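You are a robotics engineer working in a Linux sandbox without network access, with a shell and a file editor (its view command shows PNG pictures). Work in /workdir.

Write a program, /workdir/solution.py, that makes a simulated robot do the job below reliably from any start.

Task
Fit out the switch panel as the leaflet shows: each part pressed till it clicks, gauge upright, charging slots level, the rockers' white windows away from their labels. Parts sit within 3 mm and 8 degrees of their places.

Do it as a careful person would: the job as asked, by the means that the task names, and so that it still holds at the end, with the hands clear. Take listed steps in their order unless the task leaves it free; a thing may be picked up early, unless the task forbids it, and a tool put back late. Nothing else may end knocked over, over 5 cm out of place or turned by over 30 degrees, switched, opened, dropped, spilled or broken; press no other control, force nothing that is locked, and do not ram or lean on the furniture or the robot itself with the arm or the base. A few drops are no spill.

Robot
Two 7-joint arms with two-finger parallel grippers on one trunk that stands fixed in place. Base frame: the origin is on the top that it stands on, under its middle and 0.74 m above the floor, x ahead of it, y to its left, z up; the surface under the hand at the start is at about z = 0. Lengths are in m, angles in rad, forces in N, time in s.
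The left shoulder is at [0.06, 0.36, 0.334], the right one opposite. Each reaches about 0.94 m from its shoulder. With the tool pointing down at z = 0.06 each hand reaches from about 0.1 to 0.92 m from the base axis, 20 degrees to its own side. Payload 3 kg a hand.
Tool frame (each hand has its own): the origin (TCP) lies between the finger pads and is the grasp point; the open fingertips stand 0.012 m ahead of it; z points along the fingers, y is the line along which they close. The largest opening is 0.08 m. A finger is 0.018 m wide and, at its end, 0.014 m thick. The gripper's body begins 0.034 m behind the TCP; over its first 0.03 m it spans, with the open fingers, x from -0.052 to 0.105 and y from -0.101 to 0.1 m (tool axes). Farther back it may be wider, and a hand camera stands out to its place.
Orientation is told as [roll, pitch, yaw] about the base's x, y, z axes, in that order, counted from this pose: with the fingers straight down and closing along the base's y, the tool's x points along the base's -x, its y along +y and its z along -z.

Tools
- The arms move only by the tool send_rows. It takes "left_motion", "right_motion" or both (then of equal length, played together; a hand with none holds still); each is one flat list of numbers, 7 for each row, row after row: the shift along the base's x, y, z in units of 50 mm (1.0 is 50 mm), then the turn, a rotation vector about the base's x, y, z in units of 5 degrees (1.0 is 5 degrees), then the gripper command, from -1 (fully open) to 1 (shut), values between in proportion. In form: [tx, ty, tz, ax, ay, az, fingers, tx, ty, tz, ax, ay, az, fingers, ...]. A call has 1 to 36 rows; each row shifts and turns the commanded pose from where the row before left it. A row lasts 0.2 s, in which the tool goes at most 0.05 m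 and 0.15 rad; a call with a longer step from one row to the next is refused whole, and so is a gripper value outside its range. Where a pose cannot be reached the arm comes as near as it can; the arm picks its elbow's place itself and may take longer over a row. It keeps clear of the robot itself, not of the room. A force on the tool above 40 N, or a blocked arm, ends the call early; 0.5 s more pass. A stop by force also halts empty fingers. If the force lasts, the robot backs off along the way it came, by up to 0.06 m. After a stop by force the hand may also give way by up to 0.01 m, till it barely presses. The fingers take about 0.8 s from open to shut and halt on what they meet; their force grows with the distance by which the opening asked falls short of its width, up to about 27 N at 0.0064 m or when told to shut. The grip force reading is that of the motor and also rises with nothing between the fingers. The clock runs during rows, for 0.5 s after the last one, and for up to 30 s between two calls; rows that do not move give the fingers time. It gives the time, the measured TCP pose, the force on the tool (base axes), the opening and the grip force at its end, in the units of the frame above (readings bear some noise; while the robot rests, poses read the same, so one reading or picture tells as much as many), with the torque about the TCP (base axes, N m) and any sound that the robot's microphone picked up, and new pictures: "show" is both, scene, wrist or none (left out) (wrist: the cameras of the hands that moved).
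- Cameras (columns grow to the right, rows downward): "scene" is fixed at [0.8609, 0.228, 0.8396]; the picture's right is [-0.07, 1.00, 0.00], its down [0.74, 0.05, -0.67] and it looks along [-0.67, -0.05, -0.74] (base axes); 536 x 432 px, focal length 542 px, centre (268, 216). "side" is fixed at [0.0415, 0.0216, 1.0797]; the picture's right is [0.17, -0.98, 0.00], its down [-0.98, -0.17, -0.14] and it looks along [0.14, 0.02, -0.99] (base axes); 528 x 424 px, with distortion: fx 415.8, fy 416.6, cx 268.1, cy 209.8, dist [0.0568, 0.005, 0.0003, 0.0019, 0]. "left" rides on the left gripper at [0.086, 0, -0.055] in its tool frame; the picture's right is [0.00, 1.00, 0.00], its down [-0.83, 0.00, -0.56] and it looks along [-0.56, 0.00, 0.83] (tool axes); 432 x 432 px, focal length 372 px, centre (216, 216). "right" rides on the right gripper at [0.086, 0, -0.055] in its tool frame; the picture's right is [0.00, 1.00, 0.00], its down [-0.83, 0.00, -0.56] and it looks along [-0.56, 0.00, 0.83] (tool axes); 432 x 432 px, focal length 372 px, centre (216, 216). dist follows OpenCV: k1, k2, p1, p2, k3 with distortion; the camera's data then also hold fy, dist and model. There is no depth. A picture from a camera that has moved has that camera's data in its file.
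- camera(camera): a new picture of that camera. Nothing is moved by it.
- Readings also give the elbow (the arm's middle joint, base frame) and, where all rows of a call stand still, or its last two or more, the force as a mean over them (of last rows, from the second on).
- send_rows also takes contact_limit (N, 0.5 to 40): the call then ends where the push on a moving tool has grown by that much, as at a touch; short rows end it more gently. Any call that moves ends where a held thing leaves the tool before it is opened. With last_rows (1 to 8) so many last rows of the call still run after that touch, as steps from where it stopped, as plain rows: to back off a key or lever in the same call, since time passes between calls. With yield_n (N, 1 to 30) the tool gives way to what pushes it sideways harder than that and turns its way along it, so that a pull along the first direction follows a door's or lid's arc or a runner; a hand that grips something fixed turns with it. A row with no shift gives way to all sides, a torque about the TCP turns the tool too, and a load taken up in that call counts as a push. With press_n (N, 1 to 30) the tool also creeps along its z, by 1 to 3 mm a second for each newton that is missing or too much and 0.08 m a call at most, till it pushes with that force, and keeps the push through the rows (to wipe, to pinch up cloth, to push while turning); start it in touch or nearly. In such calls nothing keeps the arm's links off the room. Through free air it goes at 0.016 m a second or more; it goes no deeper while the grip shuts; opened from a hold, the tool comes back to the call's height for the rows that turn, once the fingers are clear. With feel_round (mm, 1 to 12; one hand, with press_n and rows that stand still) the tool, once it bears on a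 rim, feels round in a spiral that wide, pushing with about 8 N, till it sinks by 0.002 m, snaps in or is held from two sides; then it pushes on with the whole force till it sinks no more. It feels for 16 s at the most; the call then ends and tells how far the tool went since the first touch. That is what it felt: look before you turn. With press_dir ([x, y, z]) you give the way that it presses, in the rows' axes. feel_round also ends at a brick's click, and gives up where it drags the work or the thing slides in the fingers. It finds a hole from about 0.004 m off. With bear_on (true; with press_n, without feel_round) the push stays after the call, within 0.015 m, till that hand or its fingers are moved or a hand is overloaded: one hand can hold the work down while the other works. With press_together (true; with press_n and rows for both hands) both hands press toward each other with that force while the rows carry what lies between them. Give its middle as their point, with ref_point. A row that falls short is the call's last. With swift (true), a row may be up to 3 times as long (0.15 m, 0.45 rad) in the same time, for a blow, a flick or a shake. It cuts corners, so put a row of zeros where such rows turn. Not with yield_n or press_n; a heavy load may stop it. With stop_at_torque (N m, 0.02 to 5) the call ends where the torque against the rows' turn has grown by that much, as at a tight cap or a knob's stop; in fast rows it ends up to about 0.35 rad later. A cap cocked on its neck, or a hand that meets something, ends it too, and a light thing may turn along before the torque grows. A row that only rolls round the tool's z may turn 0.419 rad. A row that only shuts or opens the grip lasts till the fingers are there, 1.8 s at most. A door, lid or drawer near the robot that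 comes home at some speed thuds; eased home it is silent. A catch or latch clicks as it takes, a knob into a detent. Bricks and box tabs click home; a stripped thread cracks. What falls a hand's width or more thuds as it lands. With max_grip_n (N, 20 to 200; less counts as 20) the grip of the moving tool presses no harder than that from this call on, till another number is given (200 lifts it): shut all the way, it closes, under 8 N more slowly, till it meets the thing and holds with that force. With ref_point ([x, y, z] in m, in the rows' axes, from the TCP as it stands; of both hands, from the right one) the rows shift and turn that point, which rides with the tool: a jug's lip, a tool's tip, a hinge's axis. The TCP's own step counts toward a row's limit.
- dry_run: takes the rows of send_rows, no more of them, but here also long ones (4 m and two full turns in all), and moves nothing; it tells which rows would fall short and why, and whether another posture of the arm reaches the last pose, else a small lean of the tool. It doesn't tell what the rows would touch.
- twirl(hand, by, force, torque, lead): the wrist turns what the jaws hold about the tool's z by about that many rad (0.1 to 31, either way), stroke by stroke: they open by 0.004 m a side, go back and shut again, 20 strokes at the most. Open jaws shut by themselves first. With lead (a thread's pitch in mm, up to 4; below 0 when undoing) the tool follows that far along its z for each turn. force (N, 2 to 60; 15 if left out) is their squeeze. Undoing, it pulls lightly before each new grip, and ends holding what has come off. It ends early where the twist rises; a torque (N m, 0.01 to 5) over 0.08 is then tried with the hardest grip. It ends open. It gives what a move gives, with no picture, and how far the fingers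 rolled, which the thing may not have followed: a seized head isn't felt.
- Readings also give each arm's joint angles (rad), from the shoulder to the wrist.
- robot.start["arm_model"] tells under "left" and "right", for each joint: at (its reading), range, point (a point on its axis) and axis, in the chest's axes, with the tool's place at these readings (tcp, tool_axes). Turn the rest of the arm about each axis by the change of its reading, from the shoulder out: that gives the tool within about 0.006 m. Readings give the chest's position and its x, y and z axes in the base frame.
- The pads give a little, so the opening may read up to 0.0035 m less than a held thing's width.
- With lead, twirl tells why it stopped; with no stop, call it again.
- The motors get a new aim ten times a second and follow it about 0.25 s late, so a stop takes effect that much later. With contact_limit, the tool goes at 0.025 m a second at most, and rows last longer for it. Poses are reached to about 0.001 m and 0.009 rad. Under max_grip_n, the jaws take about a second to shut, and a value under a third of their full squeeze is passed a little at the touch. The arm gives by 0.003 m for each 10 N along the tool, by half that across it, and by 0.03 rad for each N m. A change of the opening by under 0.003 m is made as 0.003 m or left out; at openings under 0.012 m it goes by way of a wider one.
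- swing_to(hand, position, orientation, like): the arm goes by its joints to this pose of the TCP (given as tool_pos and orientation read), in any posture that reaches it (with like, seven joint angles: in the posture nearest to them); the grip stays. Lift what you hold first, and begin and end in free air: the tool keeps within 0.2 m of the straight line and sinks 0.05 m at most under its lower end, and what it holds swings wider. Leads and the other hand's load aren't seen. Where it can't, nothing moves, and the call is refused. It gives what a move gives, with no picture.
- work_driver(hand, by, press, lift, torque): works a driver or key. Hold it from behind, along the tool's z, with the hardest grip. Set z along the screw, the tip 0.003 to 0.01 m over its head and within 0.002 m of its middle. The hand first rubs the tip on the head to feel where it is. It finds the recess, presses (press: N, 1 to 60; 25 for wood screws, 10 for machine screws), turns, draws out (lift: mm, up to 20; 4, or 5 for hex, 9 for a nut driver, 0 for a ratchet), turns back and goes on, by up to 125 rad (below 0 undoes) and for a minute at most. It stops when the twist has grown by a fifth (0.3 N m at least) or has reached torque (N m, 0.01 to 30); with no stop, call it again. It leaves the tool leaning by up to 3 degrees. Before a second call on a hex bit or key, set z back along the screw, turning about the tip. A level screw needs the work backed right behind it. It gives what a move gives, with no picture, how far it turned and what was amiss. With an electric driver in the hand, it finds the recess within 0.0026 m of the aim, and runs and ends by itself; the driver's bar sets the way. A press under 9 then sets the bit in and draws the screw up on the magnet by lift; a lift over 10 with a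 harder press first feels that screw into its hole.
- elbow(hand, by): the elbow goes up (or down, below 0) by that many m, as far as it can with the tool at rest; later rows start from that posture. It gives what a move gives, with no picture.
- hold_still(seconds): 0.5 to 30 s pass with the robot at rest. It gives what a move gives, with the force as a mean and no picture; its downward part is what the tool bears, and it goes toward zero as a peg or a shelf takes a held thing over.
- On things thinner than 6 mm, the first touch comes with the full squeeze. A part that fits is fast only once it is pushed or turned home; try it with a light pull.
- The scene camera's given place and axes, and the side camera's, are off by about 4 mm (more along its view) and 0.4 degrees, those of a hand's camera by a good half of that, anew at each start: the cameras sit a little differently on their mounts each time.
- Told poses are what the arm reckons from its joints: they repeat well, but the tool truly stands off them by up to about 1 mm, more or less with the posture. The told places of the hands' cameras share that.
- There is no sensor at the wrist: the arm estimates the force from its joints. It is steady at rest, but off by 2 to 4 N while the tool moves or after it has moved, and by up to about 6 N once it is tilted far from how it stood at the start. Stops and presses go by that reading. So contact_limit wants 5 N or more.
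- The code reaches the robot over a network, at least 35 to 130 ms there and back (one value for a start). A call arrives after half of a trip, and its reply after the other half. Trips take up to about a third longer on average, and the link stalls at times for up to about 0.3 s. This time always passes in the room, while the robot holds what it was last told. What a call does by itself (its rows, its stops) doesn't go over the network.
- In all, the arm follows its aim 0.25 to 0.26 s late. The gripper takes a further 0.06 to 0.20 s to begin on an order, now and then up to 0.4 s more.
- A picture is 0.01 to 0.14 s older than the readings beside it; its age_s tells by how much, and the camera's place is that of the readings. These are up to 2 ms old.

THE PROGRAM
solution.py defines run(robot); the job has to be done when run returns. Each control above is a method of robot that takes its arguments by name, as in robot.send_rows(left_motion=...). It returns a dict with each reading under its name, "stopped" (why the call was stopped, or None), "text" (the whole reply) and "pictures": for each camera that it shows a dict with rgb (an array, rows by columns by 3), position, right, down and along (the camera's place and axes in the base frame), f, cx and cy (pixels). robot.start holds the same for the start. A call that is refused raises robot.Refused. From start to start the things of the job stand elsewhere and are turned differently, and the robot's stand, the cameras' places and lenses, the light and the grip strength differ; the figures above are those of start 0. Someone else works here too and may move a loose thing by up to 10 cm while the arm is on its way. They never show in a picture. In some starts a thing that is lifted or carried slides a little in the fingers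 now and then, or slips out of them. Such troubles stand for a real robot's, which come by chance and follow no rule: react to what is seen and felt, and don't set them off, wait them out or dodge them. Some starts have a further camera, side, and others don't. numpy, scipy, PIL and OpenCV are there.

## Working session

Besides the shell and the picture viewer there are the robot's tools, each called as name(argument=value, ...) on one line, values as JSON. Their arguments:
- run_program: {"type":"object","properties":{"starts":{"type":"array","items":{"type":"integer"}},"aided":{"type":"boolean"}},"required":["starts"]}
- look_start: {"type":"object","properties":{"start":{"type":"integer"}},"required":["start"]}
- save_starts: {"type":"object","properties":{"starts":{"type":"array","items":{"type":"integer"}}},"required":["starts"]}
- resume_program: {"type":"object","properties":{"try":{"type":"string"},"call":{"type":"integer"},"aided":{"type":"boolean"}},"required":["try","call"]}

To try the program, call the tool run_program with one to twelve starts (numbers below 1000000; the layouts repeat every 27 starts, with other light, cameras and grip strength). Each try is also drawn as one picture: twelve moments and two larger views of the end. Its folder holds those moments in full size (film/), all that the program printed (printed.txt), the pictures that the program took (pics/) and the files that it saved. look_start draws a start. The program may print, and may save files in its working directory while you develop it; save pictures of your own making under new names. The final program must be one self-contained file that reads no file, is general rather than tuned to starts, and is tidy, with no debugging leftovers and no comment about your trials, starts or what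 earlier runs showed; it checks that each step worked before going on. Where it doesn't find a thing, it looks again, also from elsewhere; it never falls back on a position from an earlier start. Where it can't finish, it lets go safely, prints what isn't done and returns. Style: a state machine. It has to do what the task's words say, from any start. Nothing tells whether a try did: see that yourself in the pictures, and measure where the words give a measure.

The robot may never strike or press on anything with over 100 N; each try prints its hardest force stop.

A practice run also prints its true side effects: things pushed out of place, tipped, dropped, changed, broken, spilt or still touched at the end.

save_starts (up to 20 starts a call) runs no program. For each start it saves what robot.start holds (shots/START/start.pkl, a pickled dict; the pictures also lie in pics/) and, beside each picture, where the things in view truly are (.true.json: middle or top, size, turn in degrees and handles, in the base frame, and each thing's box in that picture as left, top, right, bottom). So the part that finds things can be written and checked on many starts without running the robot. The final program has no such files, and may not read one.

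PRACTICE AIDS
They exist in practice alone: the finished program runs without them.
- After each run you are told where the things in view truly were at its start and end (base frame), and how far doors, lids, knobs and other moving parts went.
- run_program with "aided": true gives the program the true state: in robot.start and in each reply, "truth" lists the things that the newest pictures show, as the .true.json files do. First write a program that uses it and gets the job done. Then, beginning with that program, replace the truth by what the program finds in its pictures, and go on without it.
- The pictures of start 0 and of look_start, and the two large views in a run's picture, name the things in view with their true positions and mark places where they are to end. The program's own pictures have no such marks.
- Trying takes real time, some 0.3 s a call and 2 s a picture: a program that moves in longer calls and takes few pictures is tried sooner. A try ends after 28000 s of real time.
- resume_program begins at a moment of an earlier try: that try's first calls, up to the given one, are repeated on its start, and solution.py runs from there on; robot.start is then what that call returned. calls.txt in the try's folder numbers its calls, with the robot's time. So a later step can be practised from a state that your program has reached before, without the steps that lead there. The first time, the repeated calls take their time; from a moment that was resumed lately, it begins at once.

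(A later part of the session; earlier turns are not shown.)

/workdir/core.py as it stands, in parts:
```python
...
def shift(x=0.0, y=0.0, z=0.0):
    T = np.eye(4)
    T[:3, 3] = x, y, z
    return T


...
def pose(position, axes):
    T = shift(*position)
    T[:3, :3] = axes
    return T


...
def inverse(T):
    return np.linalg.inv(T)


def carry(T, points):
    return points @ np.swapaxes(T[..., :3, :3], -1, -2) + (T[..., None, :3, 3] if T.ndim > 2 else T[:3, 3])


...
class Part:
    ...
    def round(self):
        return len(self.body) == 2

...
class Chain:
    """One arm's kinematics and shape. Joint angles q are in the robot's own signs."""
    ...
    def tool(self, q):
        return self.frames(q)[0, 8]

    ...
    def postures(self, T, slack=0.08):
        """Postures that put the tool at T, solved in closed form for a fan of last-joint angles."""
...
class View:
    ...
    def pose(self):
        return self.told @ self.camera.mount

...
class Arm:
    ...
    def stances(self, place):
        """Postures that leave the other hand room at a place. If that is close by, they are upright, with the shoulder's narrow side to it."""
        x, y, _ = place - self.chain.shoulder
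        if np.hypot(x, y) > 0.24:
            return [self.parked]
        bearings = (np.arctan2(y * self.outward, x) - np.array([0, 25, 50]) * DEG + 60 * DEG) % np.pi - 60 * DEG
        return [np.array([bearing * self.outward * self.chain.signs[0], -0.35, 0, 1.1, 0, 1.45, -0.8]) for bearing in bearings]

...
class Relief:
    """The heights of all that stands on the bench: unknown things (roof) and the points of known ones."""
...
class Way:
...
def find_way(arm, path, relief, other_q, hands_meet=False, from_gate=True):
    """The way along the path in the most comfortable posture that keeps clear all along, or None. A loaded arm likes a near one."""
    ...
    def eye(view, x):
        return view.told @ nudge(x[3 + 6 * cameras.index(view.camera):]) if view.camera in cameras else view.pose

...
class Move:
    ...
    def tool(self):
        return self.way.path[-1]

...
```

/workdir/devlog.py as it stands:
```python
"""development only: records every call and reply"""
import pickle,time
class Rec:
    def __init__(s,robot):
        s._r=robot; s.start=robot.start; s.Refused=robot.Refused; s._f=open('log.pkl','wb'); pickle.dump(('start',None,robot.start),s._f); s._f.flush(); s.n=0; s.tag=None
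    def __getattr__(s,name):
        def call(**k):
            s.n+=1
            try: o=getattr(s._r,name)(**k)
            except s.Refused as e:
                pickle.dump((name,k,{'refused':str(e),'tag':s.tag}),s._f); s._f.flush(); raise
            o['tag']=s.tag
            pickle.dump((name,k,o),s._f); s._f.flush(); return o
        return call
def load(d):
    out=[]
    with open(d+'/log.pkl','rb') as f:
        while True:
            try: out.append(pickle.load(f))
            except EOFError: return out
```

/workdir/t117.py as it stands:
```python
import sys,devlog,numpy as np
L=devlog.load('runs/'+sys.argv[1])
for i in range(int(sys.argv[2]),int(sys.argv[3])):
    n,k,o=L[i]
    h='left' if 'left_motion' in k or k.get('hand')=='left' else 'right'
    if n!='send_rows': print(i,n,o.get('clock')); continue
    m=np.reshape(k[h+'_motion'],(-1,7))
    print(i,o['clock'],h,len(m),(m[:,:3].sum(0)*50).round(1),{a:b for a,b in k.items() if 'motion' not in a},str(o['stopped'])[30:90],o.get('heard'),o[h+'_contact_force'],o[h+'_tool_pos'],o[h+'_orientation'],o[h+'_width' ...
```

```bash
cd /workdir && export OPENBLAS_NUM_THREADS=1 && python - <<'E'
import devlog,numpy as np
L=devlog.load('runs/047_start202')
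seen=None;c=0
for i,(n,k,o) in enumerate(L):
    if n=='send_rows' and 'last_rows' in k:
        h='left' if 'left_motion' in k else 'right'
        key=tuple(np.round(o[h+'_tool_pos'][:2],1))+(h,round(o[h+'_orientation'][2],1))
        c+=1
        if c%22==1 or o['stopped']: print(i,h,o[h+'_tool_pos'],o[h+'_orientation'],o[h+'_joint angles'],o[h+'_contact_force'],o[h+'_width'],o[h+'_finger_force'],str(o['stopped'])[:20])
        if c==1: print(o['text'][:600])
E
python t117.py 044_start203 297 298; python - <<'E'
import sys; sys.path.insert(0,'/workdir')
import devlog
for r,i,h in(('044_start203',298,'right'),('044_start200',629,'left'),('044_start204',368,'left')):
    print(devlog.load('/workdir/runs/'+r)[i][2][h+'_joint angles'])
E
```

```text
8 left [0.3068, 0.0728, 0.0992] [-0.002, 0.0, -0.881] [1.054, 0.038, -0.187, 2.793, 0.03, 0.312, -0.044] [2.6, 1.0, 1.5] 0.0 34.8 None
clock: 1000.6
left_tool_pos: [0.3068, 0.0728, 0.0992]
left_orientation: [-0.002, 0.0, -0.881]
left_contact_force: [2.6, 1.0, 1.5]
left_moment: [-0.15, 0.18, 0.04]
left_width: 0.0
left_finger_force: 34.8
left_joint angles: [1.054, 0.038, -0.187, 2.793, 0.03, 0.312, -0.044]
left_elbow: [0.1189, 0.287, 0.647]
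right_tool_pos: [0.2127, -0.7541, 0.5024]
right_orientation: [-0.03, -0.03, -0.4]
right_contact_force: [-0.9, 0.2, 0.4]
right_moment: [-0.18, 0.03, -0.11]
right_width: 0.0522
right_finger_force: 0.0
right_joint angles: [-1.148, -0.45, -0.042, 2.103, -0.017, 1.449, -0.784]
right_elbow: [0.031
63 right [0.3064, -0.0006, 0.0994] [0.002, -0.003, -2.602] [0.74, 0.161, 0.215, 2.608, -0.093, 0.382, -2.644] [2.1, 0.2, 0.8] 0.0 30.6 None
119 left [0.3006, -0.0592, 0.0995] [-0.009, -0.132, -2.528] [0.531, 0.284, 0.473, 2.454, 0.01, 0.436, -1.55] [0.8, 0.5, 0.3] 0.0 35.3 None
170 left [0.3087, -0.1083, 0.1171] [-0.007, 0.002, 2.447] [1.108, 0.305, -0.024, 2.295, 0.0, 0.543, -2.751] [0.3, 0.0, -0.7] 0.0 34.6 None
226 right [0.2417, -0.1002, 0.1042] [-0.005, 0.066, -1.567] [-0.22, -0.426, 1.454, 2.913, 1.154, 0.496, 1.714] [-0.9, 2.2, -0.6] 0.0 30.8 None
246 right [0.2419, -0.1002, 0.0792] [-0.002, 0.071, -1.574] [-0.501, -0.361, 1.754, 2.88, 1.278, 0.396, 1.611] [0.4, -1.0, 1.6] 0.0 0.1 stopped in row 8 (ri
248 right [0.2417, -0.1014, 0.0788] [-0.002, 0.071, -1.574] [-0.503, -0.353, 1.756, 2.883, 1.274, 0.386, 1.613] [0.3, 1.3, 3.0] 0.0 0.0 stopped in row 7 (ri
250 right [0.2431, -0.1009, 0.0789] [-0.002, 0.072, -1.574] [-0.513, -0.347, 1.761, 2.88, 1.265, 0.382, 1.614] [0.8, 0.2, 0.1] 0.0 0.0 stopped in row 8 (ri
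254 right [0.2439, -0.0995, 0.0794] [-0.004, 0.068, -1.567] [-0.524, -0.34, 1.765, 2.878, 1.243, 0.379, 1.625] [-1.8, 1.1, 1.1] 0.0 0.1 stopped in row 8 (ri
260 right [0.2413, -0.0979, 0.079] [0.002, 0.069, -1.568] [-0.511, -0.347, 1.77, 2.878, 1.262, 0.379, 1.623] [0.1, -1.9, 2.5] 0.0 0.0 stopped in row 8 (ri
262 right [0.2427, -0.0998, 0.0792] [0.002, 0.069, -1.568] [-0.52, -0.337, 1.77, 2.88, 1.253, 0.37, 1.62] [0.9, 0.4, -0.7] 0.0 0.0 stopped in row 8 (ri
283 left [0.2429, -0.0405, 0.1035] [0.002, -0.05, -1.568] [0.686, 0.161, 0.421, 2.627, -0.138, 0.326, -0.335] [-1.3, 1.7, 1.9] 0.0 34.7 None
334 left [0.2442, 0.0071, 0.1049] [0.002, -0.224, -1.557] [1.861, 0.093, -0.625, 2.766, 0.955, 0.148, -1.25] [-0.9, 0.2, 1.6] 0.0 35.1 None
386 left [0.2438, 0.0644, 0.1051] [-0.016, -0.243, -1.574] [-0.147, -0.089, 1.344, 2.871, 1.23, 0.201, -1.574] [1.6, -0.4, 0.4] 0.0 34.5 None
297 456.5 right 2 [ -0.1   4.3 -29.6] {}  None [0.6, 2.2, 3.4] [0.3073, -0.1076, 0.0904] [0.005, -0.3, 1.564] 0.0129
[-0.312, 0.281, 1.197, 2.838, 1.145, -0.065, -1.871]
[-0.435, -0.522, 1.681, 2.784, 1.171, 0.895, -3.011]
[0.173, 0.44, 1.169, 2.566, -0.62, 0.663, 0.778]
```

```bash
cd /workdir && export OPENBLAS_NUM_THREADS=1 && cat > t118.py <<'E'
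import devlog,numpy as np,core,glob,os
from core import *
L=devlog.load('runs/047_start202'); S=L[0][2]
S0=devlog.load('runs/044_start202')[0][2]
ch={s:Chain(S0['arm_model'][s],pose(S0['chest position'],np.transpose(S0['chest axes']))) for s in('left','right')}
def jac(h,q):
    c=ch[h]; q=np.array(q); J=[]
    tip=lambda q: carry(c.tool(q),np.array([0,0,0.012]))
    return np.array([(tip(q+1e-5*e)-tip(q))/1e-5 for e in np.eye(7)]).T
KP=np.array([4500,4500,3500,3500,2000,2000,2000.])
def info(h,q):
    J=jac(h,q); C=J@np.diag(1/KP)@J.T
    return f"Jz {np.round(abs(J[2]),2)} Kz {1/C[2,2]/1e3:.0f} Kzz(stuck) {np.linalg.inv(C)[2,2]/1e3:.0f} Kmax {1/np.linalg.eigvalsh(C)[0]/1e3:.0f}"
if __name__=='__main__':
  c=0
  for i,(n,k,o) in enumerate(L):
    if n=='send_rows' and 'last_rows' in k:
        h='left' if 'left_motion' in k else 'right'; c+=1
        if c%22 in(1,0) or (o['stopped'] and i<249): print(i,h,info(h,o[h+'_joint angles']),bool(o['stopped']))
  print()
  for h,q in (('right',[-0.312, 0.281, 1.197, 2.838, 1.145, -0.065, -1.871]),('left',[-0.435, -0.522, 1.681, 2.784, 1.171, 0.895, -3.011]),('left',[0.173, 0.44, 1.169, 2.566, -0.62, 0.663, 0.778]),('left',[0.435, 0.223, 0.798, 2.742, 1.131, -0.054, 1.63])): print(info(h,q))
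E
python t118.py
```

```text
8 left Jz [0.   0.37 0.   0.28 0.   0.09 0.  ] Kz 17 Kzz(stuck) 77 Kmax 106 False
50 left Jz [0.   0.38 0.   0.28 0.   0.09 0.  ] Kz 17 Kzz(stuck) 74 Kmax 102 False
63 right Jz [0.   0.42 0.02 0.3  0.   0.09 0.  ] Kz 14 Kzz(stuck) 55 Kmax 81 False
105 right Jz [0.   0.37 0.04 0.3  0.   0.09 0.  ] Kz 17 Kzz(stuck) 71 Kmax 101 False
119 left Jz [0.   0.42 0.07 0.32 0.   0.09 0.  ] Kz 14 Kzz(stuck) 51 Kmax 78 False
161 left Jz [0.   0.37 0.09 0.32 0.   0.09 0.  ] Kz 15 Kzz(stuck) 61 Kmax 92 False
170 left Jz [0.   0.53 0.   0.36 0.   0.09 0.  ] Kz 10 Kzz(stuck) 32 Kmax 57 False
212 left Jz [0.   0.5  0.06 0.35 0.   0.09 0.  ] Kz 10 Kzz(stuck) 35 Kmax 61 False
226 right Jz [0.   0.12 0.12 0.22 0.   0.09 0.  ] Kz 40 Kzz(stuck) 754 Kmax 966 False
246 right Jz [0.   0.03 0.11 0.19 0.   0.09 0.  ] Kz 57 Kzz(stuck) 1188 Kmax 1424 True
248 right Jz [0.   0.03 0.11 0.19 0.   0.09 0.  ] Kz 57 Kzz(stuck) 1231 Kmax 1473 True
268 right Jz [0.   0.12 0.12 0.22 0.   0.09 0.  ] Kz 40 Kzz(stuck) 780 Kmax 995 False
283 left Jz [0.   0.4  0.03 0.31 0.   0.1  0.  ] Kz 15 Kzz(stuck) 64 Kmax 95 False
325 left Jz [0.   0.36 0.05 0.31 0.   0.1  0.  ] Kz 16 Kzz(stuck) 76 Kmax 111 False
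334 left Jz [0.   0.29 0.03 0.29 0.01 0.1  0.  ] Kz 21 Kzz(stuck) 122 Kmax 173 False
376 left Jz [0.   0.37 0.01 0.29 0.01 0.1  0.  ] Kz 16 Kzz(stuck) 78 Kmax 116 False
386 left Jz [0.   0.14 0.03 0.27 0.01 0.08 0.  ] Kz 35 Kzz(stuck) 716 Kmax 927 False
428 left Jz [0.   0.11 0.04 0.26 0.01 0.08 0.  ] Kz 38 Kzz(stuck) 1091 Kmax 1402 False

Jz [0.   0.16 0.09 0.23 0.03 0.06 0.  ] Kz 39 Kzz(stuck) 260 Kmax 317
Jz [0.   0.01 0.15 0.18 0.   0.02 0.  ] Kz 61 Kzz(stuck) 271 Kmax 306
Jz [0.   0.11 0.17 0.24 0.01 0.06 0.  ] Kz 35 Kzz(stuck) 179 Kmax 221
Jz [0.   0.31 0.05 0.26 0.03 0.09 0.  ] Kz 21 Kzz(stuck) 100 Kmax 137
```

```bash
cd /workdir && cat src/j_plan.py
```

```text
# ==================================================================================== planning

RISE = 0.06  # how far over its goal a hand stops for a look
LOWEST_OFFER = 0.12  # the least height for a hand-over
HAND_OVER_COST, EASY_COST = 6, 8
MIDDLE = np.array([0.34, 0, 0])  # both arms work well about this place


@dataclass
class Move:
    """An arm's way to a pose at which it takes or leaves a part, and its opening on the way."""
    arm: Arm
    grasp: Grasp
    way: Way
    opening: float
    cost: float
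    short: float = 0  # how far short of its seat the part has to be let go, for lack of room

    @property
    def tool(self):
        return self.way.path[-1]

    @property
    def rise(self):
        return self.way.path[-2][2, 3] - self.tool[2, 3]

    def resembles(self, arm, tool):
        return arm is self.arm and np.all(np.less(gap(self.tool, tool), (0.02, 25 * DEG)))


@dataclass
class Meeting:
    """A hand-over: the giver's way to hold the part out, and the taker's move."""
    offer: Way
    take: Move
    cost: float


def cheapest(options, work_out, tries=80):
    """The cheapest result of working out options (least cost, ...), tried in the order of their least costs."""
    best = None
    for option in sorted(options, key=lambda option: option[0]):
        if best and (option[0] > best.cost - 0.5 or tries <= 0):
            break
        result = work_out(*option)
        tries -= 1
        if result and (not best or result.cost < best.cost):
            best = result
    return best


def hands_gap(tool, opening, other_tool, other_opening):
    return hand_gap(carry(inverse(other_tool) @ tool, np.vstack(hand_points(round(opening / MM)))), other_opening)


class Planner:
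    """Plans for one part, on the bench as it is known now. Snags are the tool poses of failed moves, with their aversions."""

    def __init__(self, bench, arms, part, snags):
        self.bench, self.arms, self.part, self.snags = bench, arms, part, snags
        self.relief = bench.relief(without=part)
        self.seatings, self.meetings = {}, {}

    def snag_cost(self, tools):
        """What tool poses cost for resembling those at which something went wrong."""
        nearness = [aversion * np.exp(-(((tools - T) * [2, 2, 2, 30]) ** 2).sum((-1, -2))) for T, aversion in self.snags]
        return sum(nearness, np.zeros(tools.shape[:-2]))

    def way_down(self, arm, tool, opening, load, rise):
        """A way that ends by going straight down to the tool pose from so high over it, or None."""
        hover = shift(z=rise) @ tool
        descents = [find_way(arm, [hover, tool], self.relief, stance, from_gate=False) for stance in arm.other.stances(tool[:3, 3])]
        if not any(descents):
            return None
        other_q = min(filter(None, descents), key=lambda descent: descent.cost).other_q
        outward, inward = (unit(v * [1, 1, 0]) for v in (hover[:3, 3] - arm.chain.shoulder, MIDDLE - hover[:3, 3]))
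        for out, towards_middle in (0, 0), (0.1, 0), (0, 0.12), (0.1, 0.12), (0.06, 0), (0.15, 0), (0.06, 0.06), (0.06, 0.2), (0.12, -0.1):
            gate = shift(*(out * outward + towards_middle * inward)) @ hover
            gate = shift(z=max(0.03, 0.02 - self.relief.spare(gate, opening, TRANSIT, load)[0])) @ gate
            if self.relief.spare(along([gate, hover], 0.01)[0], opening, TIGHT, load).min() > 0:
                way = find_way(arm, [gate, hover, tool], self.relief, other_q)
                if way:
                    return way

    def openings(self, tool, width):
        """The openings with which the fingers fit round a width at a tool pose, with their costs; the best first."""
        for room, play, cost in (EASY, 16 * MM, 0), (EASY, 10 * MM, 1), (TIGHT, 16 * MM, 2.5), (TIGHT, 8 * MM, 3.5):
            if self.relief.spare(tool, width + play, room)[0] > 0:
                yield width + play, cost

    def seating(self, arm, grasp, hold, like=None):
        """The move that puts the held part into its seat, or None. It can be asked to be like an earlier move."""
        def work_out(cost, tool, opening, short, rise):
            key = arm, rise, *np.round(tool[:3].ravel() + 1e-6, 3)
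            if key not in self.seatings:
                self.seatings[key] = self.way_down(arm, tool, opening, carry(hold, self.part.shape.cloud[::3]), self.part.depth + rise)
            way = self.seatings[key]
            return way and Move(arm, grasp, way, opening, cost + way.cost, short)

        options = []
        for angle in self.part.turns if grasp.kind == "head" else ():
            tool = self.bench.panel @ self.part.seat @ turn("z", angle * DEG) @ inverse(hold)
            for short in (0, 8 * MM) if not like or like.resembles(arm, tool) else ():
                fits = next(self.openings(shift(z=max(3 * MM, short)) @ tool, grasp.width), None)
                if fits:
                    cost = fits[1] / 2 + self.snag_cost(tool) + short / MM
                    options += [(cost, tool, fits[0], short, 0.035), (cost + 3, tool, fits[0], short, 0.015)]
                    break
        return cheapest(options, work_out)

    def can_seat(self):
        return any(self.seating(arm, grasp, inverse(grasp.tool)) for grasp in self.part.grasps for arm in self.arms)

    def takings(self, giver, hold, width):
        """The head grasps that the giver's hand leaves room for, with their least costs."""
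        giving = inverse(hold)
        for grasp in self.part.grasps:
            if grasp.kind == "head":
                room = hands_gap(giving, width, grasp.tool, grasp.width + 14 * MM)
                camera_behind_giver = max(0, -grasp.tool[:3, 0] @ giving[:3, 2])
                if room > 3 * MM:
                    yield grasp.cost + 3 * camera_behind_giver + 3 * ramp(room, 15 * MM, 3 * MM), grasp

    def offers(self, giver, hold, width, load):
        """Poses in which to hold the part out, low over the bench, its head towards the taker and both hands leaning alike."""
        x, y, z = -inverse(hold)[:3, 2]
        for ahead, across, bearing, lean in itertools.product((0, 0.07, -0.06), (0, -0.08, 0.08), (0, -30, 30, -55, 55), (0, -15, 15)):
            T = (shift(*MIDDLE) @ shift(ahead, across) @ turn("z", (bearing - 90 * giver.outward) * DEG) @ turn("y", np.arccos(z) / 2 + lean * DEG)
                 @ turn("z", np.pi - np.arctan2(y, x)))
            lowest = max(LOWEST_OFFER, 0.02 - self.relief.spare(T @ inverse(hold), width, TRANSIT, load)[0])
            for height in lowest, lowest + 0.07:
                yield 8 * (abs(ahead) + abs(across)) + abs(bearing) / 50 + abs(lean) / 20 + 25 * (height - LOWEST_OFFER), shift(z=height) @ T

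    def meeting(self, giver, grasp, hold):
        """The hand-over after which the other hand can seat the part, or None."""
        taker, load = giver.other, carry(hold, self.part.shape.cloud[::3])
        seatings = functools.lru_cache(None)(lambda head: self.seating(taker, head, inverse(head.tool)))
        takings = list(self.takings(giver, hold, grasp.width))

        def take(T, offer, cost, head):
            path = [T @ head.tool @ shift(z=-back) for back in (0.16, RISE, 0)]
            opening = min(head.width + 14 * MM, WIDEST)
            if seatings(head) and self.relief.spare(path, opening, EASY).min() > 0.02:
                way = find_way(taker, path, self.relief, offer.postures[-1], hands_meet=True)
                return way and Move(taker, head, way, opening, cost + way.cost + seatings(head).cost + self.snag_cost(path[-1]))

        def meet(cost, T):
            offer = find_way(giver, [T @ inverse(hold) @ shift(z=-back) for back in (0.1, 0, 0)], self.relief, taker.parked)
            move = offer and cheapest(takings, functools.partial(take, T, offer), 8)
            return move and Meeting(offer, move, cost + offer.cost + move.cost)

        if any(seatings(head) for _, head in sorted(takings, key=lambda taking: taking[0])):
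            least = min(cost for cost, _ in takings)
            return cheapest([(least + cost, T) for cost, T in self.offers(giver, hold, grasp.width, load)], meet, 8)

    def retake(self, giver, T, like):
        """The head grasp for the part as it is seen held out at T, nearly by the planned move; or None."""
        options = [(gap(like.tool, T @ grasp.tool)[1], grasp) for _, grasp in self.takings(giver, giver.hold, giver.grasp.width)]
        for angle, grasp in sorted(options, key=lambda option: option[0]):
            if like.resembles(like.arm, T @ grasp.tool) and self.seating(like.arm, grasp, inverse(grasp.tool)):
                return grasp

    def sequel_cost(self, arm, grasp):
        """What it costs to get the part from this grasp into its seat; None if that cannot be done."""
        hold = inverse(grasp.tool)
        if grasp.kind == "head":
            seating = self.seating(arm, grasp, hold)
            return seating and seating.cost
        key = (arm, *np.round(np.r_[grasp.tool[2], grasp.width] + 1e-6, 3)) if self.part.round and not self.part.marks else (arm, grasp)
        if key not in self.meetings:
            self.meetings[key] = self.meeting(arm, grasp, hold)
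        return self.meetings[key] and self.meetings[key].cost

    def reach_for(self, T, grasp, like):
        """The moves, one for each arm that can, which put the open fingers round the part resting at T."""
        tool, cloud = T @ grasp.tool, carry(inverse(grasp.tool), self.part.shape.cloud[::2])
        passing = (cloud - np.arange(0, 0.035, 0.005)[:, None, None] * tool[2, :3]).reshape(-1, 3)
        fits = []
        for opening, cost in self.openings(tool, grasp.width):
            room = hand_gap(passing, opening)
            fits += [(cost + 5 * ramp(room, 3 * MM, 1.5 * MM), opening)] if room > 1.5 * MM else []
            if room > 3 * MM:
                break
        just_over = carry(T, self.part.shape.corners)[:, 2].max() - tool[2, 3] + 0.024
        for arm in self.arms if fits else ():
            cost, opening = min(fits)
            for rise, extra in ((RISE, 0), (just_over, 3)) if not like or like.resembles(arm, tool) else ():
                way = self.way_down(arm, tool, opening, cloud, rise)
                if way:
                    yield Move(arm, grasp, way, opening, grasp.cost + cost + extra + way.cost)
                    break

    def hopeful(self, tools, like):
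        """Which tool poses pass a quick test of the hand against the bench and the robot's fixed parts."""
        chain = self.arms[0].chain
        fixed, hand = np.vstack([POST] + [arm.chain.foot for arm in self.arms]), chain.ball_links == 8
        body = carry(np.float32(tools), np.float32(hand_points(0)[0][::13]))
        keep = np.flatnonzero((body[..., 2] > self.relief.widened(TIGHT[2])[cells(body)]).all(1) & (tools[:, 2, 2] < -0.45))
        keep = keep[ball_gap(carry(tools[keep], chain.ball_centres[hand]), chain.ball_radii[hand], fixed[:, :3], fixed[:, 3]) > BODY_GAP]
        return [index for index in keep if not like or like.resembles(like.arm, tools[index])]

    def pick(self, T, like=None, tries=16):
        """The move that picks the part at T so that it can be seated, or None."""
        def work_out(least, grasp):
            moves = [(move, self.sequel_cost(move.arm, grasp)) for move in self.reach_for(T, grasp, like)]
            moves = [replace(move, cost=move.cost + least - grasp.cost + sequel) for move, sequel in moves if sequel is not None]
            return min(moves, key=lambda move: move.cost, default=None)

        tools = T @ np.array([grasp.tool for grasp in self.part.grasps])
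        rolls = abs(tools[:, 2, 1])
        costs = [grasp.cost + HAND_OVER_COST * (grasp.kind == "body") for grasp in self.part.grasps] + 6 * rolls + self.snag_cost(tools)
        return cheapest([(costs[index], self.part.grasps[index]) for index in self.hopeful(tools, like) if rolls[index] < 0.3], work_out, tries)

    def rough_pick(self, T, like=None):
        """A move that gets hold of the part at T somehow, to shift it on the bench; or None.

        Tool poses are drawn at random. Until one works with ease, more are drawn: half anew, half round those that came the nearest.
        """
        def draw(count):
            draws = random.triangular([-np.pi, -0.9, -0.5, -1.2, -1.2], 0, [np.pi, 1.4, 0.5, 1.2, 1.2], (count, 5))
            draws[:, 0] = random.uniform(-np.pi, np.pi, count)
            if like:
                draws[:, :3] = Rotation.from_matrix((like.tool @ DOWN)[:3, :3]).as_euler("ZYX") + 0.1 * random.normal(size=(count, 3))
            return draws

        def work_out(least, index):
            grasp = self.part.rough_grasp(inverse(T) @ tools[index])
            if grasp:
                lacks[index] = max(0, -self.relief.spare(T @ grasp.tool, grasp.width + 8 * MM, TIGHT)[0])
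            moves = self.reach_for(T, grasp, like) if lacks[index] == 0 else ()
            return min((replace(move, cost=move.cost + least) for move in moves), key=lambda move: move.cost, default=None)

        middle, top = carry(T, self.part.shape.middle), carry(T, self.part.shape.corners)[:, 2].max()
        random, found, reach = self.arms[0].random, [], max(10 * MM, 0.45 * self.part.shape.radius)
        draws = draw(20000)
        for _ in range(6):
            yaw, pitch, roll, aside, rise = draws.T
            tools = turn("z", yaw) @ turn("y", pitch) @ turn("x", roll) @ DOWN
            tools[:, :3, 3] = middle + reach * aside[:, None] * tools[:, :3, 0]
            tools[:, 2, 3] += 0.7 * (top - middle[2]) + reach * rise
            costs = abs(pitch) / (25 * DEG) + abs(roll) / (7 * DEG) + 2 * abs(aside) + abs(rise) + self.snag_cost(tools)
            lacks = np.ones(len(tools))
            hopeful = np.array(self.hopeful(tools, like), int)
            hopeful = np.r_[hopeful[np.argsort(costs[hopeful])][:200], random.permutation(hopeful)[:200]]
            found += filter(None, [cheapest([(costs[index], index) for index in set(hopeful)], work_out, 60 + 340 * bool(found))])
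            if any(move.cost < EASY_COST for move in found) or not len(hopeful):
                break
            nearest = hopeful[np.argsort((lacks + costs * 0.3 * MM)[hopeful] + random.uniform(0, 5 * MM, len(hopeful)))[:40]]
            draws = np.vstack([draw(15000), draws[random.choice(nearest, 3000)] + random.normal(size=(3000, 5)) * [0.12, 0.15, 0.09, 0.25, 0.25]])
        return min(found, key=lambda move: move.cost, default=None)

    def free_spots(self):
        """Bare places on the bench, those with much room and near the middle first."""
        room, airy = (ndimage.distance_transform_edt(self.relief.widened(1) < height) * CELL for height in (3 * MM, 50 * MM))
        places = cell_points()
        merit = np.minimum(room, 0.055) + 0.4 * np.minimum(airy, 0.12) - 0.12 * np.linalg.norm((places - MIDDLE) * [1.5, 1, 0], axis=2)
        for centre, radius in ROBOT_FEET:
            merit -= 0.5 * np.maximum(radius + 0.1 - np.linalg.norm(places[..., :2] - centre, axis=2), 0)
        peaks = (merit == widen(merit, 12)) & (room > self.part.shape.radius + 4 * MM) & (places[..., 0] > 0.12)
        return places[peaks][np.argsort(-merit[peaks])[:8]]

    def laying(self, arm, grasp, hold):
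        """The move that lays the held part down, if possible where it can be picked for seating; or None.

        Where the hand cannot bring it into a steady pose, it is set down as it hangs, to topple as it may.
        """
        def awkwardness(rest):
            tool = rest @ inverse(hold)
            return (carry(tool, hand)[:, 2].min() < 0.5 * MM, np.arccos(-tool[2, 2]) - 40 * DEG * (rest[2, 2] > 0.99))

        hand, load = np.vstack(hand_points(round(grasp.width / MM) + 8)), carry(hold, self.part.shape.cloud[::3])
        spins = turn("z", np.arange(0, 360, 5 if self.part.round else 90) * DEG)
        rests = np.concatenate([rest @ spins[::1 if self.part.body[1] == self.part.body[-1] else 2] for rest in self.part.rests])
        hanging = shift(z=MM + np.vstack([hand, load])[:, 2].max()) @ DOWN @ hold
        moves = []
        for rest, (rank, spot) in itertools.product((min(rests, key=awkwardness), hanging), enumerate(self.free_spots())):
            if any(move.cost < 15 + 2 * rank or rest is hanging for move in moves):
                break
            for T in shift(*spot) @ turn("z", np.arange(0, 360, 30) * DEG) @ rest:
                tool = T @ inverse(hold)
                fits = next(self.openings(shift(z=2 * MM) @ tool, grasp.width), None)
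                way = fits and self.way_down(arm, tool, fits[0], load, RISE)
                if way:
                    sequel = rest is not hanging and self.pick(T, tries=0)
                    cost = rank + fits[1] + way.cost + self.snag_cost(tool) + (sequel.cost if sequel else 100)
                    moves.append(Move(arm, grasp, way, fits[0], cost))
        return min(moves, key=lambda move: move.cost, default=None)
```

```bash
cd /workdir && cat src/f_room.py; sed -n 1,200p src/a_head.py
```

```text
# ======================================================================== the room for the arms

CELL = 3 * MM
MAP_CORNER, MAP_SHAPE = np.array([-0.25, -1.05]), (368, 700)
UNSEEN = 0.27  # the height assumed where the bench has not been seen
# Room that the hand keeps: cells sideways and height for its fingers and load, then the same for its body.
TIGHT, EASY, TRANSIT = (1, 0.8 * MM, 2, 2.5 * MM), (2, 0.8 * MM, 5, 8 * MM), (11, 30 * MM, 11, 30 * MM)
BODY_GAP, SWING_GAP = 0.024, 0.048  # room that the robot keeps from itself on straight lines and in swings


def cells(points, size=1):
    index = ((points[..., :2] - MAP_CORNER) / CELL).astype(int).clip(0, np.array(MAP_SHAPE) - 1) // size
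    return index[..., 0], index[..., 1]


def cell_points(z=0.0):
    places = (np.moveaxis(np.indices(MAP_SHAPE), 0, -1) + 0.5) * CELL + MAP_CORNER
    return np.dstack([places, np.full(MAP_SHAPE, z)])


def widen(heights, count):
    return cv2.dilate(heights, cv2.getStructuringElement(cv2.MORPH_ELLIPSE if count > 1 else cv2.MORPH_RECT, (2 * count + 1,) * 2))


class Relief:
    """The heights of all that stands on the bench: unknown things (roof) and the points of known ones."""

    def __init__(self, roof, clouds=()):
        self.heights = np.maximum(roof, 1.7 * MM).astype(np.float32)
        for cloud in clouds:
            np.maximum.at(self.heights, cells(cloud), cloud[:, 2].astype(np.float32))
        self.widened = functools.lru_cache(None)(lambda count: widen(self.heights, count))
        coarse = self.heights.reshape(MAP_SHAPE[0] // 4, 4, -1, 4).max((1, 3))
        across = np.hypot(*np.mgrid[-6:7, -6:7]) * 4 * CELL
        self.under_balls = ndimage.grey_dilation(coarse, footprint=across < 0.072, structure=np.sqrt(np.maximum(0.072 ** 2 - across ** 2, 0)))

    def spare(self, tools, opening, room, load=None):
        """For each tool pose, how much higher than needed the hand and its load are."""
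        body, fingers = hand_points(round(opening / MM))
        if load is not None:
            fingers = np.vstack([fingers, load])
        spare = []
        for points, (count, height) in zip((fingers, body), (room[:2], room[2:])):
            points = carry(np.reshape(tools, (-1, 4, 4)), points)
            spare.append((points[..., 2] - self.widened(count)[cells(points)]).min(1) - height)
        return np.minimum(*spare)

    def spare_of_links(self, chain, balls):
        """For each posture's balls, how much higher than needed the elbow, forearm and wrist are."""
        outer = (chain.ball_links >= 4) & (chain.ball_links <= 7)
        return (balls[:, outer, 2] - self.under_balls[cells(balls[:, outer], 4)] - chain.ball_radii[outer] + 0.06).min(1)


def ball_gap(centres, radii, others, other_radii):
    """For each set of centres (n, balls, 3), the least gap between its balls and the other balls, 0.06 at most."""
    if others.ndim == 2 and len(centres):
        near = ((others > centres.min((0, 1)) - 0.2) & (others < centres.max((0, 1)) + 0.2)).all(1)
        others, other_radii = others[near], other_radii[near]
    centres, others = centres.astype(np.float32), others.astype(np.float32)
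    squares = (centres ** 2).sum(2)[..., None] + (others ** 2).sum(-1)[..., None, :] - 2 * centres @ np.swapaxes(others, -1, -2)
    return ((np.sqrt(abs(squares)) - other_radii.astype(np.float32)).min(2, initial=1) - radii).min(1, initial=0.06)


def body_gap(arm, balls, other):
    """For each posture's balls, the least gap to the arm's own shoulder, the post and the balls of the other arm."""
    links, radii = arm.chain.ball_links, arm.chain.ball_radii
    around = np.vstack([other, POST])
    return np.min([ball_gap(balls[:, links >= 5], radii[links >= 5], balls[:, links <= 2], radii[links <= 2]),
                   ball_gap(balls[:, links >= 5], radii[links >= 5], arm.chain.foot[:, :3], arm.chain.foot[:, 3]),
                   ball_gap(balls[:, links >= 3], radii[links >= 3], around[:, :3], around[:, 3])], 0)


def along(path, spacing):
    """Poses closely spaced along straight lines through the path, and where its own poses are among them."""
    poses, marks = [path[0]], [0]
    for start, end in zip(path, path[1:]):
        distance, angle = gap(start, end)
        count = int(np.ceil(max(distance / spacing, angle / 0.2, 0.5)))
        poses += [between(start, end, share) for share in np.arange(1, count + 1) / count]
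        marks.append(len(poses) - 1)
    return np.array(poses), marks


@dataclass
class Way:
    """Straight lines from a gate in free air to a last pose, with the arm's postures at the corners."""
    path: list
    postures: list
    other_q: np.ndarray  # how the other arm has to stand meanwhile
    cost: float


def find_way(arm, path, relief, other_q, hands_meet=False, from_gate=True):
    """The way along the path in the most comfortable posture that keeps clear all along, or None. A loaded arm likes a near one."""
    chain = arm.chain
    q = chain.postures(path[-1], 0.04)
    q, other = q[::1 + len(q) // 40], arm.other.chain.body(other_q, hand=not hands_meet)
    poses, marks = along(path[::-1], 0.04)
    history, strain = np.zeros((len(q), 0, 7)), np.zeros(len(q))
    for index, T in enumerate(poses):
        if not len(q):
            return None
        least_gap, least_slack = (SWING_GAP, 0.12) if from_gate and index == len(poses) - 1 else (BODY_GAP, 0.04)
        q, arrived = chain.follow(q, T)
        balls, slack = chain.balls(q), chain.slack(q)
        gaps = body_gap(arm, balls, other)
        good = arrived & (slack > least_slack) & (q[:, 3] > 0.6) & (gaps > least_gap) & (relief.spare_of_links(chain, balls) > 0)
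        strain = np.maximum(strain, 6 * np.maximum(0.3 - slack, 0) + np.interp(gaps, [BODY_GAP, 0.033, 0.05], [6, 1, 0]) + 3 * np.maximum(1.1 - q[:, 3], 0))
        q, strain, history = q[good], strain[good], np.concatenate([history, q[:, None]], 1)[good]
    if not len(q):
        return None
    carrying = np.linalg.norm((q - arm.q)[:, :6], axis=1) if arm.part else 0
    cost = strain + 0.25 * np.linalg.norm(q[:, [2, 4]], axis=1) ** 2 + 0.6 * carrying
    return Way(list(path), list(history[cost.argmin(), marks[::-1]]), other_q, cost.min())


def swing_margins(arm, q, relief, ceiling=np.inf):
    """For each posture, the room that it has to spare for a swing: from the robot, the space behind its post, the bench and a ceiling."""
    chain, balls, tools = arm.chain, arm.chain.balls(q), arm.chain.frames(q)[:, 8]
    outer = balls[:, chain.ball_links >= 5]
    return np.array([body_gap(arm, balls, arm.other.balls()) - SWING_GAP, np.maximum(outer[..., 0] - 0.08, outer[..., 1] * arm.outward - 0.25).min(1),
                     relief.spare_of_links(chain, balls) - 0.02, relief.spare(tools, arm.opening, TRANSIT, arm.load), ceiling - tools[:, 2, 3]]).T


def sweep(a, b):
    return np.linspace(a, b, 2 + int(abs(b - a).max() / 0.08))


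def find_route(arm, goal, relief):
    """Postures through which the arm can swing to the goal posture, clear of the robot and the bench.

    If the direct swing is blocked, routes grow from both ends towards random postures until two of them meet.
    A part is carried low, under a ceiling that rises only as the search goes on.
    """
    chain, start = arm.chain, arm.q
    ceiling = chain.frames([start, goal])[:, 8, 2, 3].max() + 0.04 if arm.part else np.inf

    def margins(q):
        return swing_margins(arm, q, relief, ceiling)

    def clear_share(a, b):
        return np.minimum.accumulate((margins(sweep(a, b)[1:]) > needed).all(1)).mean()

    def grow(routes, via):
        route = min(routes, key=lambda route: np.linalg.norm(route[-1] - via) + 0.3 * len(route))
        share = clear_share(route[-1], via)
        if share > 0.2:
            routes.append(route + [route[-1] + (share if share == 1 else 0.7 * share) * (via - route[-1])])
        return share == 1

    def pieces(a, b):
        places = chain.frames(sweep(a, b))[:, 8, :3, 3]
        bulge = np.linalg.norm(places - np.linspace(places[0], places[-1], len(places)), axis=1).max()
        if abs(b - a).max() < 1.3 and bulge < 0.08 and places[:, 2].min() > min(places[0, 2], places[-1, 2]) - 0.03:
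            return [b]
        return pieces(a, (a + b) / 2) + pieces((a + b) / 2, b)

    def shortened(route):
        last = next((index for index in range(len(route) - 1, 1, -1) if clear_share(route[0], route[index]) == 1), 1)
        return pieces(route[0], route[last]) + (shortened(route[last:]) if last + 1 < len(route) else [])

    needed = np.minimum(margins(np.array([start, goal])).min(0) - 3 * MM, 0)
    if clear_share(start, goal) == 1:
        return pieces(start, goal)
    random, outbound, inbound = arm.random, [[start]], [[goal]]
    for out, up in (0, 0.1), (0.04, 0.06), (0.08, 0.02), (0.08, 0.06), (0.08, 0.14):
        lifted = chain.follow(start, shift(*out * unit((arm.pose[:3, 3] - chain.shoulder) * [1, 1, 0])) @ shift(z=up) @ arm.pose)[0][0]
        if chain.slack(lifted) > 0.1:
            grow(outbound, lifted)
    for spread in np.linspace(0.03, 1, 800) ** 0.6:
        via = start + random.uniform(0.5 - 0.6 * spread, 0.5 + 0.6 * spread) * (goal - start)
        via[1:6] += random.uniform(0, min(2 * spread + 0.3, 1.2)) * (arm.parked - via)[1:6]
        via += 0.6 * spread * random.normal(size=7)
        ceiling += 1.5 * MM * spread
        tool = chain.tool(via)
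        if tool[2, 3] > ceiling - 0.02:
            via = chain.follow(via, shift(z=ceiling - 0.02 - tool[2, 3]) @ tool)[0][0]
        if chain.slack(via) > 0.15 and margins(via[None]).min() > 0.01 and all([grow(outbound, via), grow(inbound, via)]):
            return shortened(outbound[-1] + inbound[-1][-2::-1])
    raise Refusal(f"no clear route for the {arm.side} arm")


def viewpoint(arm, eye, target, relief):
    """The most comfortable way to put the arm's camera at the eye, looking at the target, or None."""
    forward = unit(np.subtract(target, eye))
    right = unit(np.cross(forward, [0.01, 0, 1]))
    camera = pose(eye, np.column_stack([right, np.cross(forward, right), forward]))
    tools = camera @ turn("z", np.arange(0, 360, 30) * DEG) @ inverse(CAMERA_MOUNT)
    ways = [find_way(arm, [T], relief, arm.other.q) for T in tools[relief.spare(tools, arm.opening, TRANSIT, arm.load) > 0]]
    ways = [way for way in ways if way and swing_margins(arm, way.postures[0][None], relief).min() > -0.02]
    return min(ways, key=lambda way: way.cost + 0.25 * np.linalg.norm(way.postures[0] - arm.q) + 1.5 * way.path[0][2, 2], default=None)


"""Fit out the switch panel with two arms.

A state machine (class Job, at the end) surveys the bench with the hand cameras and then takes the
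parts in the leaflet's order. A standing part is picked by its head. A lying one is picked by its
body and handed to the other hand, which takes its head. The part and its hole are measured in one
picture, and the part is lowered, let go, pressed with the fingertips till it clicks and checked.

Poses are 4 x 4 matrices in the base frame. Lengths are in m, angles in rad, forces in N.
"""
import contextlib
import functools
import itertools
from dataclasses import dataclass, replace

import cv2
import numpy as np
from scipy import ndimage
from scipy.optimize import linear_sum_assignment
from scipy.spatial.transform import Rotation

MM = 0.001
DEG = np.pi / 180


class Setback(Exception):
    """A step did not work; the state machine decides how to go on."""
    burden = 1.0  # how much of the patience for a part it uses up
    aversion = 4.0  # what later plans pay for trying the same move again


class Refusal(Setback):
    """A move cannot be made as it was planned, and was not begun."""
    burden, aversion = 0.25, 15.0


class Bump(Setback):
    """A hand met something where there should have been free air."""
    aversion = 12.0


class Stall(Setback):
    """An arm did not get where it was sent, though it met nothing."""


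class Missing(Setback):
    """A thing is not where it was thought to be; the bench has to be surveyed again."""


# ======================================================================================= poses

def shift(x=0.0, y=0.0, z=0.0):
    T = np.eye(4)
    T[:3, 3] = x, y, z
    return T


def turn(axis, angle):
    """Turn about the axis 'x', 'y' or 'z'; an array of angles gives an array of poses."""
    i, j = {"x": (1, 2), "y": (2, 0), "z": (0, 1)}[axis]
    T = np.broadcast_to(np.eye(4), np.shape(angle) + (4, 4)).copy()
    T[..., i, i] = T[..., j, j] = np.cos(angle)
    T[..., j, i] = np.sin(angle)
    T[..., i, j] = -np.sin(angle)
    return T


def pose(position, axes):
    T = shift(*position)
    T[:3, :3] = axes
    return T


def nudge(step):
    """The pose of a small step: three shifts, then a rotation vector."""
    return pose(step[:3], Rotation.from_rotvec(step[3:6]).as_matrix())


def step_of(T):
    return np.concatenate([T[:3, 3], Rotation.from_matrix(T[:3, :3]).as_rotvec()])


def inverse(T):
    return np.linalg.inv(T)


def carry(T, points):
    return points @ np.swapaxes(T[..., :3, :3], -1, -2) + (T[..., None, :3, 3] if T.ndim > 2 else T[:3, 3])


def gap(A, B):
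    """Distance and angle between two poses."""
    step = step_of(inverse(A) @ B)
    return np.linalg.norm(step[:3]), np.linalg.norm(step[3:])


def between(A, B, share):
    spin = Rotation.from_matrix(B[:3, :3] @ A[:3, :3].T).as_rotvec()
    return pose(A[:3, 3] + share * (B[:3, 3] - A[:3, 3]), Rotation.from_rotvec(share * spin).as_matrix() @ A[:3, :3])


def unit(v):
    return v / (np.linalg.norm(v, axis=-1, keepdims=True) + 1e-12)


def wrap(angle):
    return (angle + np.pi) % (2 * np.pi) - np.pi


def heading(T):
    return np.arctan2(T[1, 0], T[0, 0])


DOWN = turn("y", np.pi)  # the tool's axes at roll = pitch = yaw = 0
```

```bash
cd /workdir && export OPENBLAS_NUM_THREADS=1 && cat runs/045_start303/pics/1497_*.json | head -c 600; ls runs/045_start303/pics | grep -E "^(16[01]|44[23]|149[67])_"; cat > t119.py <<'E'
import sys,json,glob,pickle,numpy as np
from t118 import *
job=pickle.load(open(sorted(glob.glob('runs/044_start202/st/*.pkl'))[-1],'rb'))[0]
relief=Relief(np.zeros(MAP_SHAPE))
def kz(h,q):
    J=jac(h,q); return 1e-3/(J[2]**2/KP).sum()
for r in sys.argv[1:]:
    print('==',r)
    L=[l.split() for l in open(f'runs/{r}/calls.txt')]
    seg=[];segs=[]
    for l in L:
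        if l[3]=='camera':
            if len(seg)>=6 and all(k=='send_rows' for _,k in seg): segs.append(int(seg[0][0])-1)
            seg=[]
        else: seg.append((l[0],l[3]))
    for n in segs:
        f=glob.glob(f'runs/{r}/pics/{n:03d}_*.json')[0]; d=json.load(open(f)); h='left' if 'left' in f else 'right'
        T=pose(d['position'],np.transpose([d['right'],d['down'],d['along']]))@inverse(CAMERA_MOUNT)
        arm=next(a for a in job.arms if a.side==h); T2=shift(z=-0.045)@T
        ways=[find_way(arm,[T,T2],relief,s,from_gate=False) for s in arm.other.stances(T[:3,3])]
        w=min(filter(None,ways),key=lambda w:w.cost,default=None)
        ks=[kz(h,q) for q in arm.chain.postures(T2,0.04)]
        print(n,h,T2[:3,3].round(3),f'lean {np.degrees(np.arccos(-T[2,2])):.0f}',w and f'Kz {kz(h,w.postures[-1]):.0f} {w.postures[-1].round(2)}',f'range {min(ks):.0f}-{max(ks):.0f}')
E
python t119.py 045_start303 045_start38 045_start301 045_start300 045_start302 045_start203
```

```text
443_right.json
443_right.png
== 045_start303cat: 'runs/045_start303/pics/1497_*.json': No such file or directory
Traceback (most recent call last):
  File "/workdir/t119.py", line 17, in <module>
    f=glob.glob(f'runs/{r}/pics/{n:03d}_*.json')[0]; d=json.load(open(f)); h='left' if 'left' in f else 'right'
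      ~~~~~~~~~~~~~~~~~~~~~~~~~~~~~~~~~~~~~~~~~~^^^
IndexError: list index out of range
```

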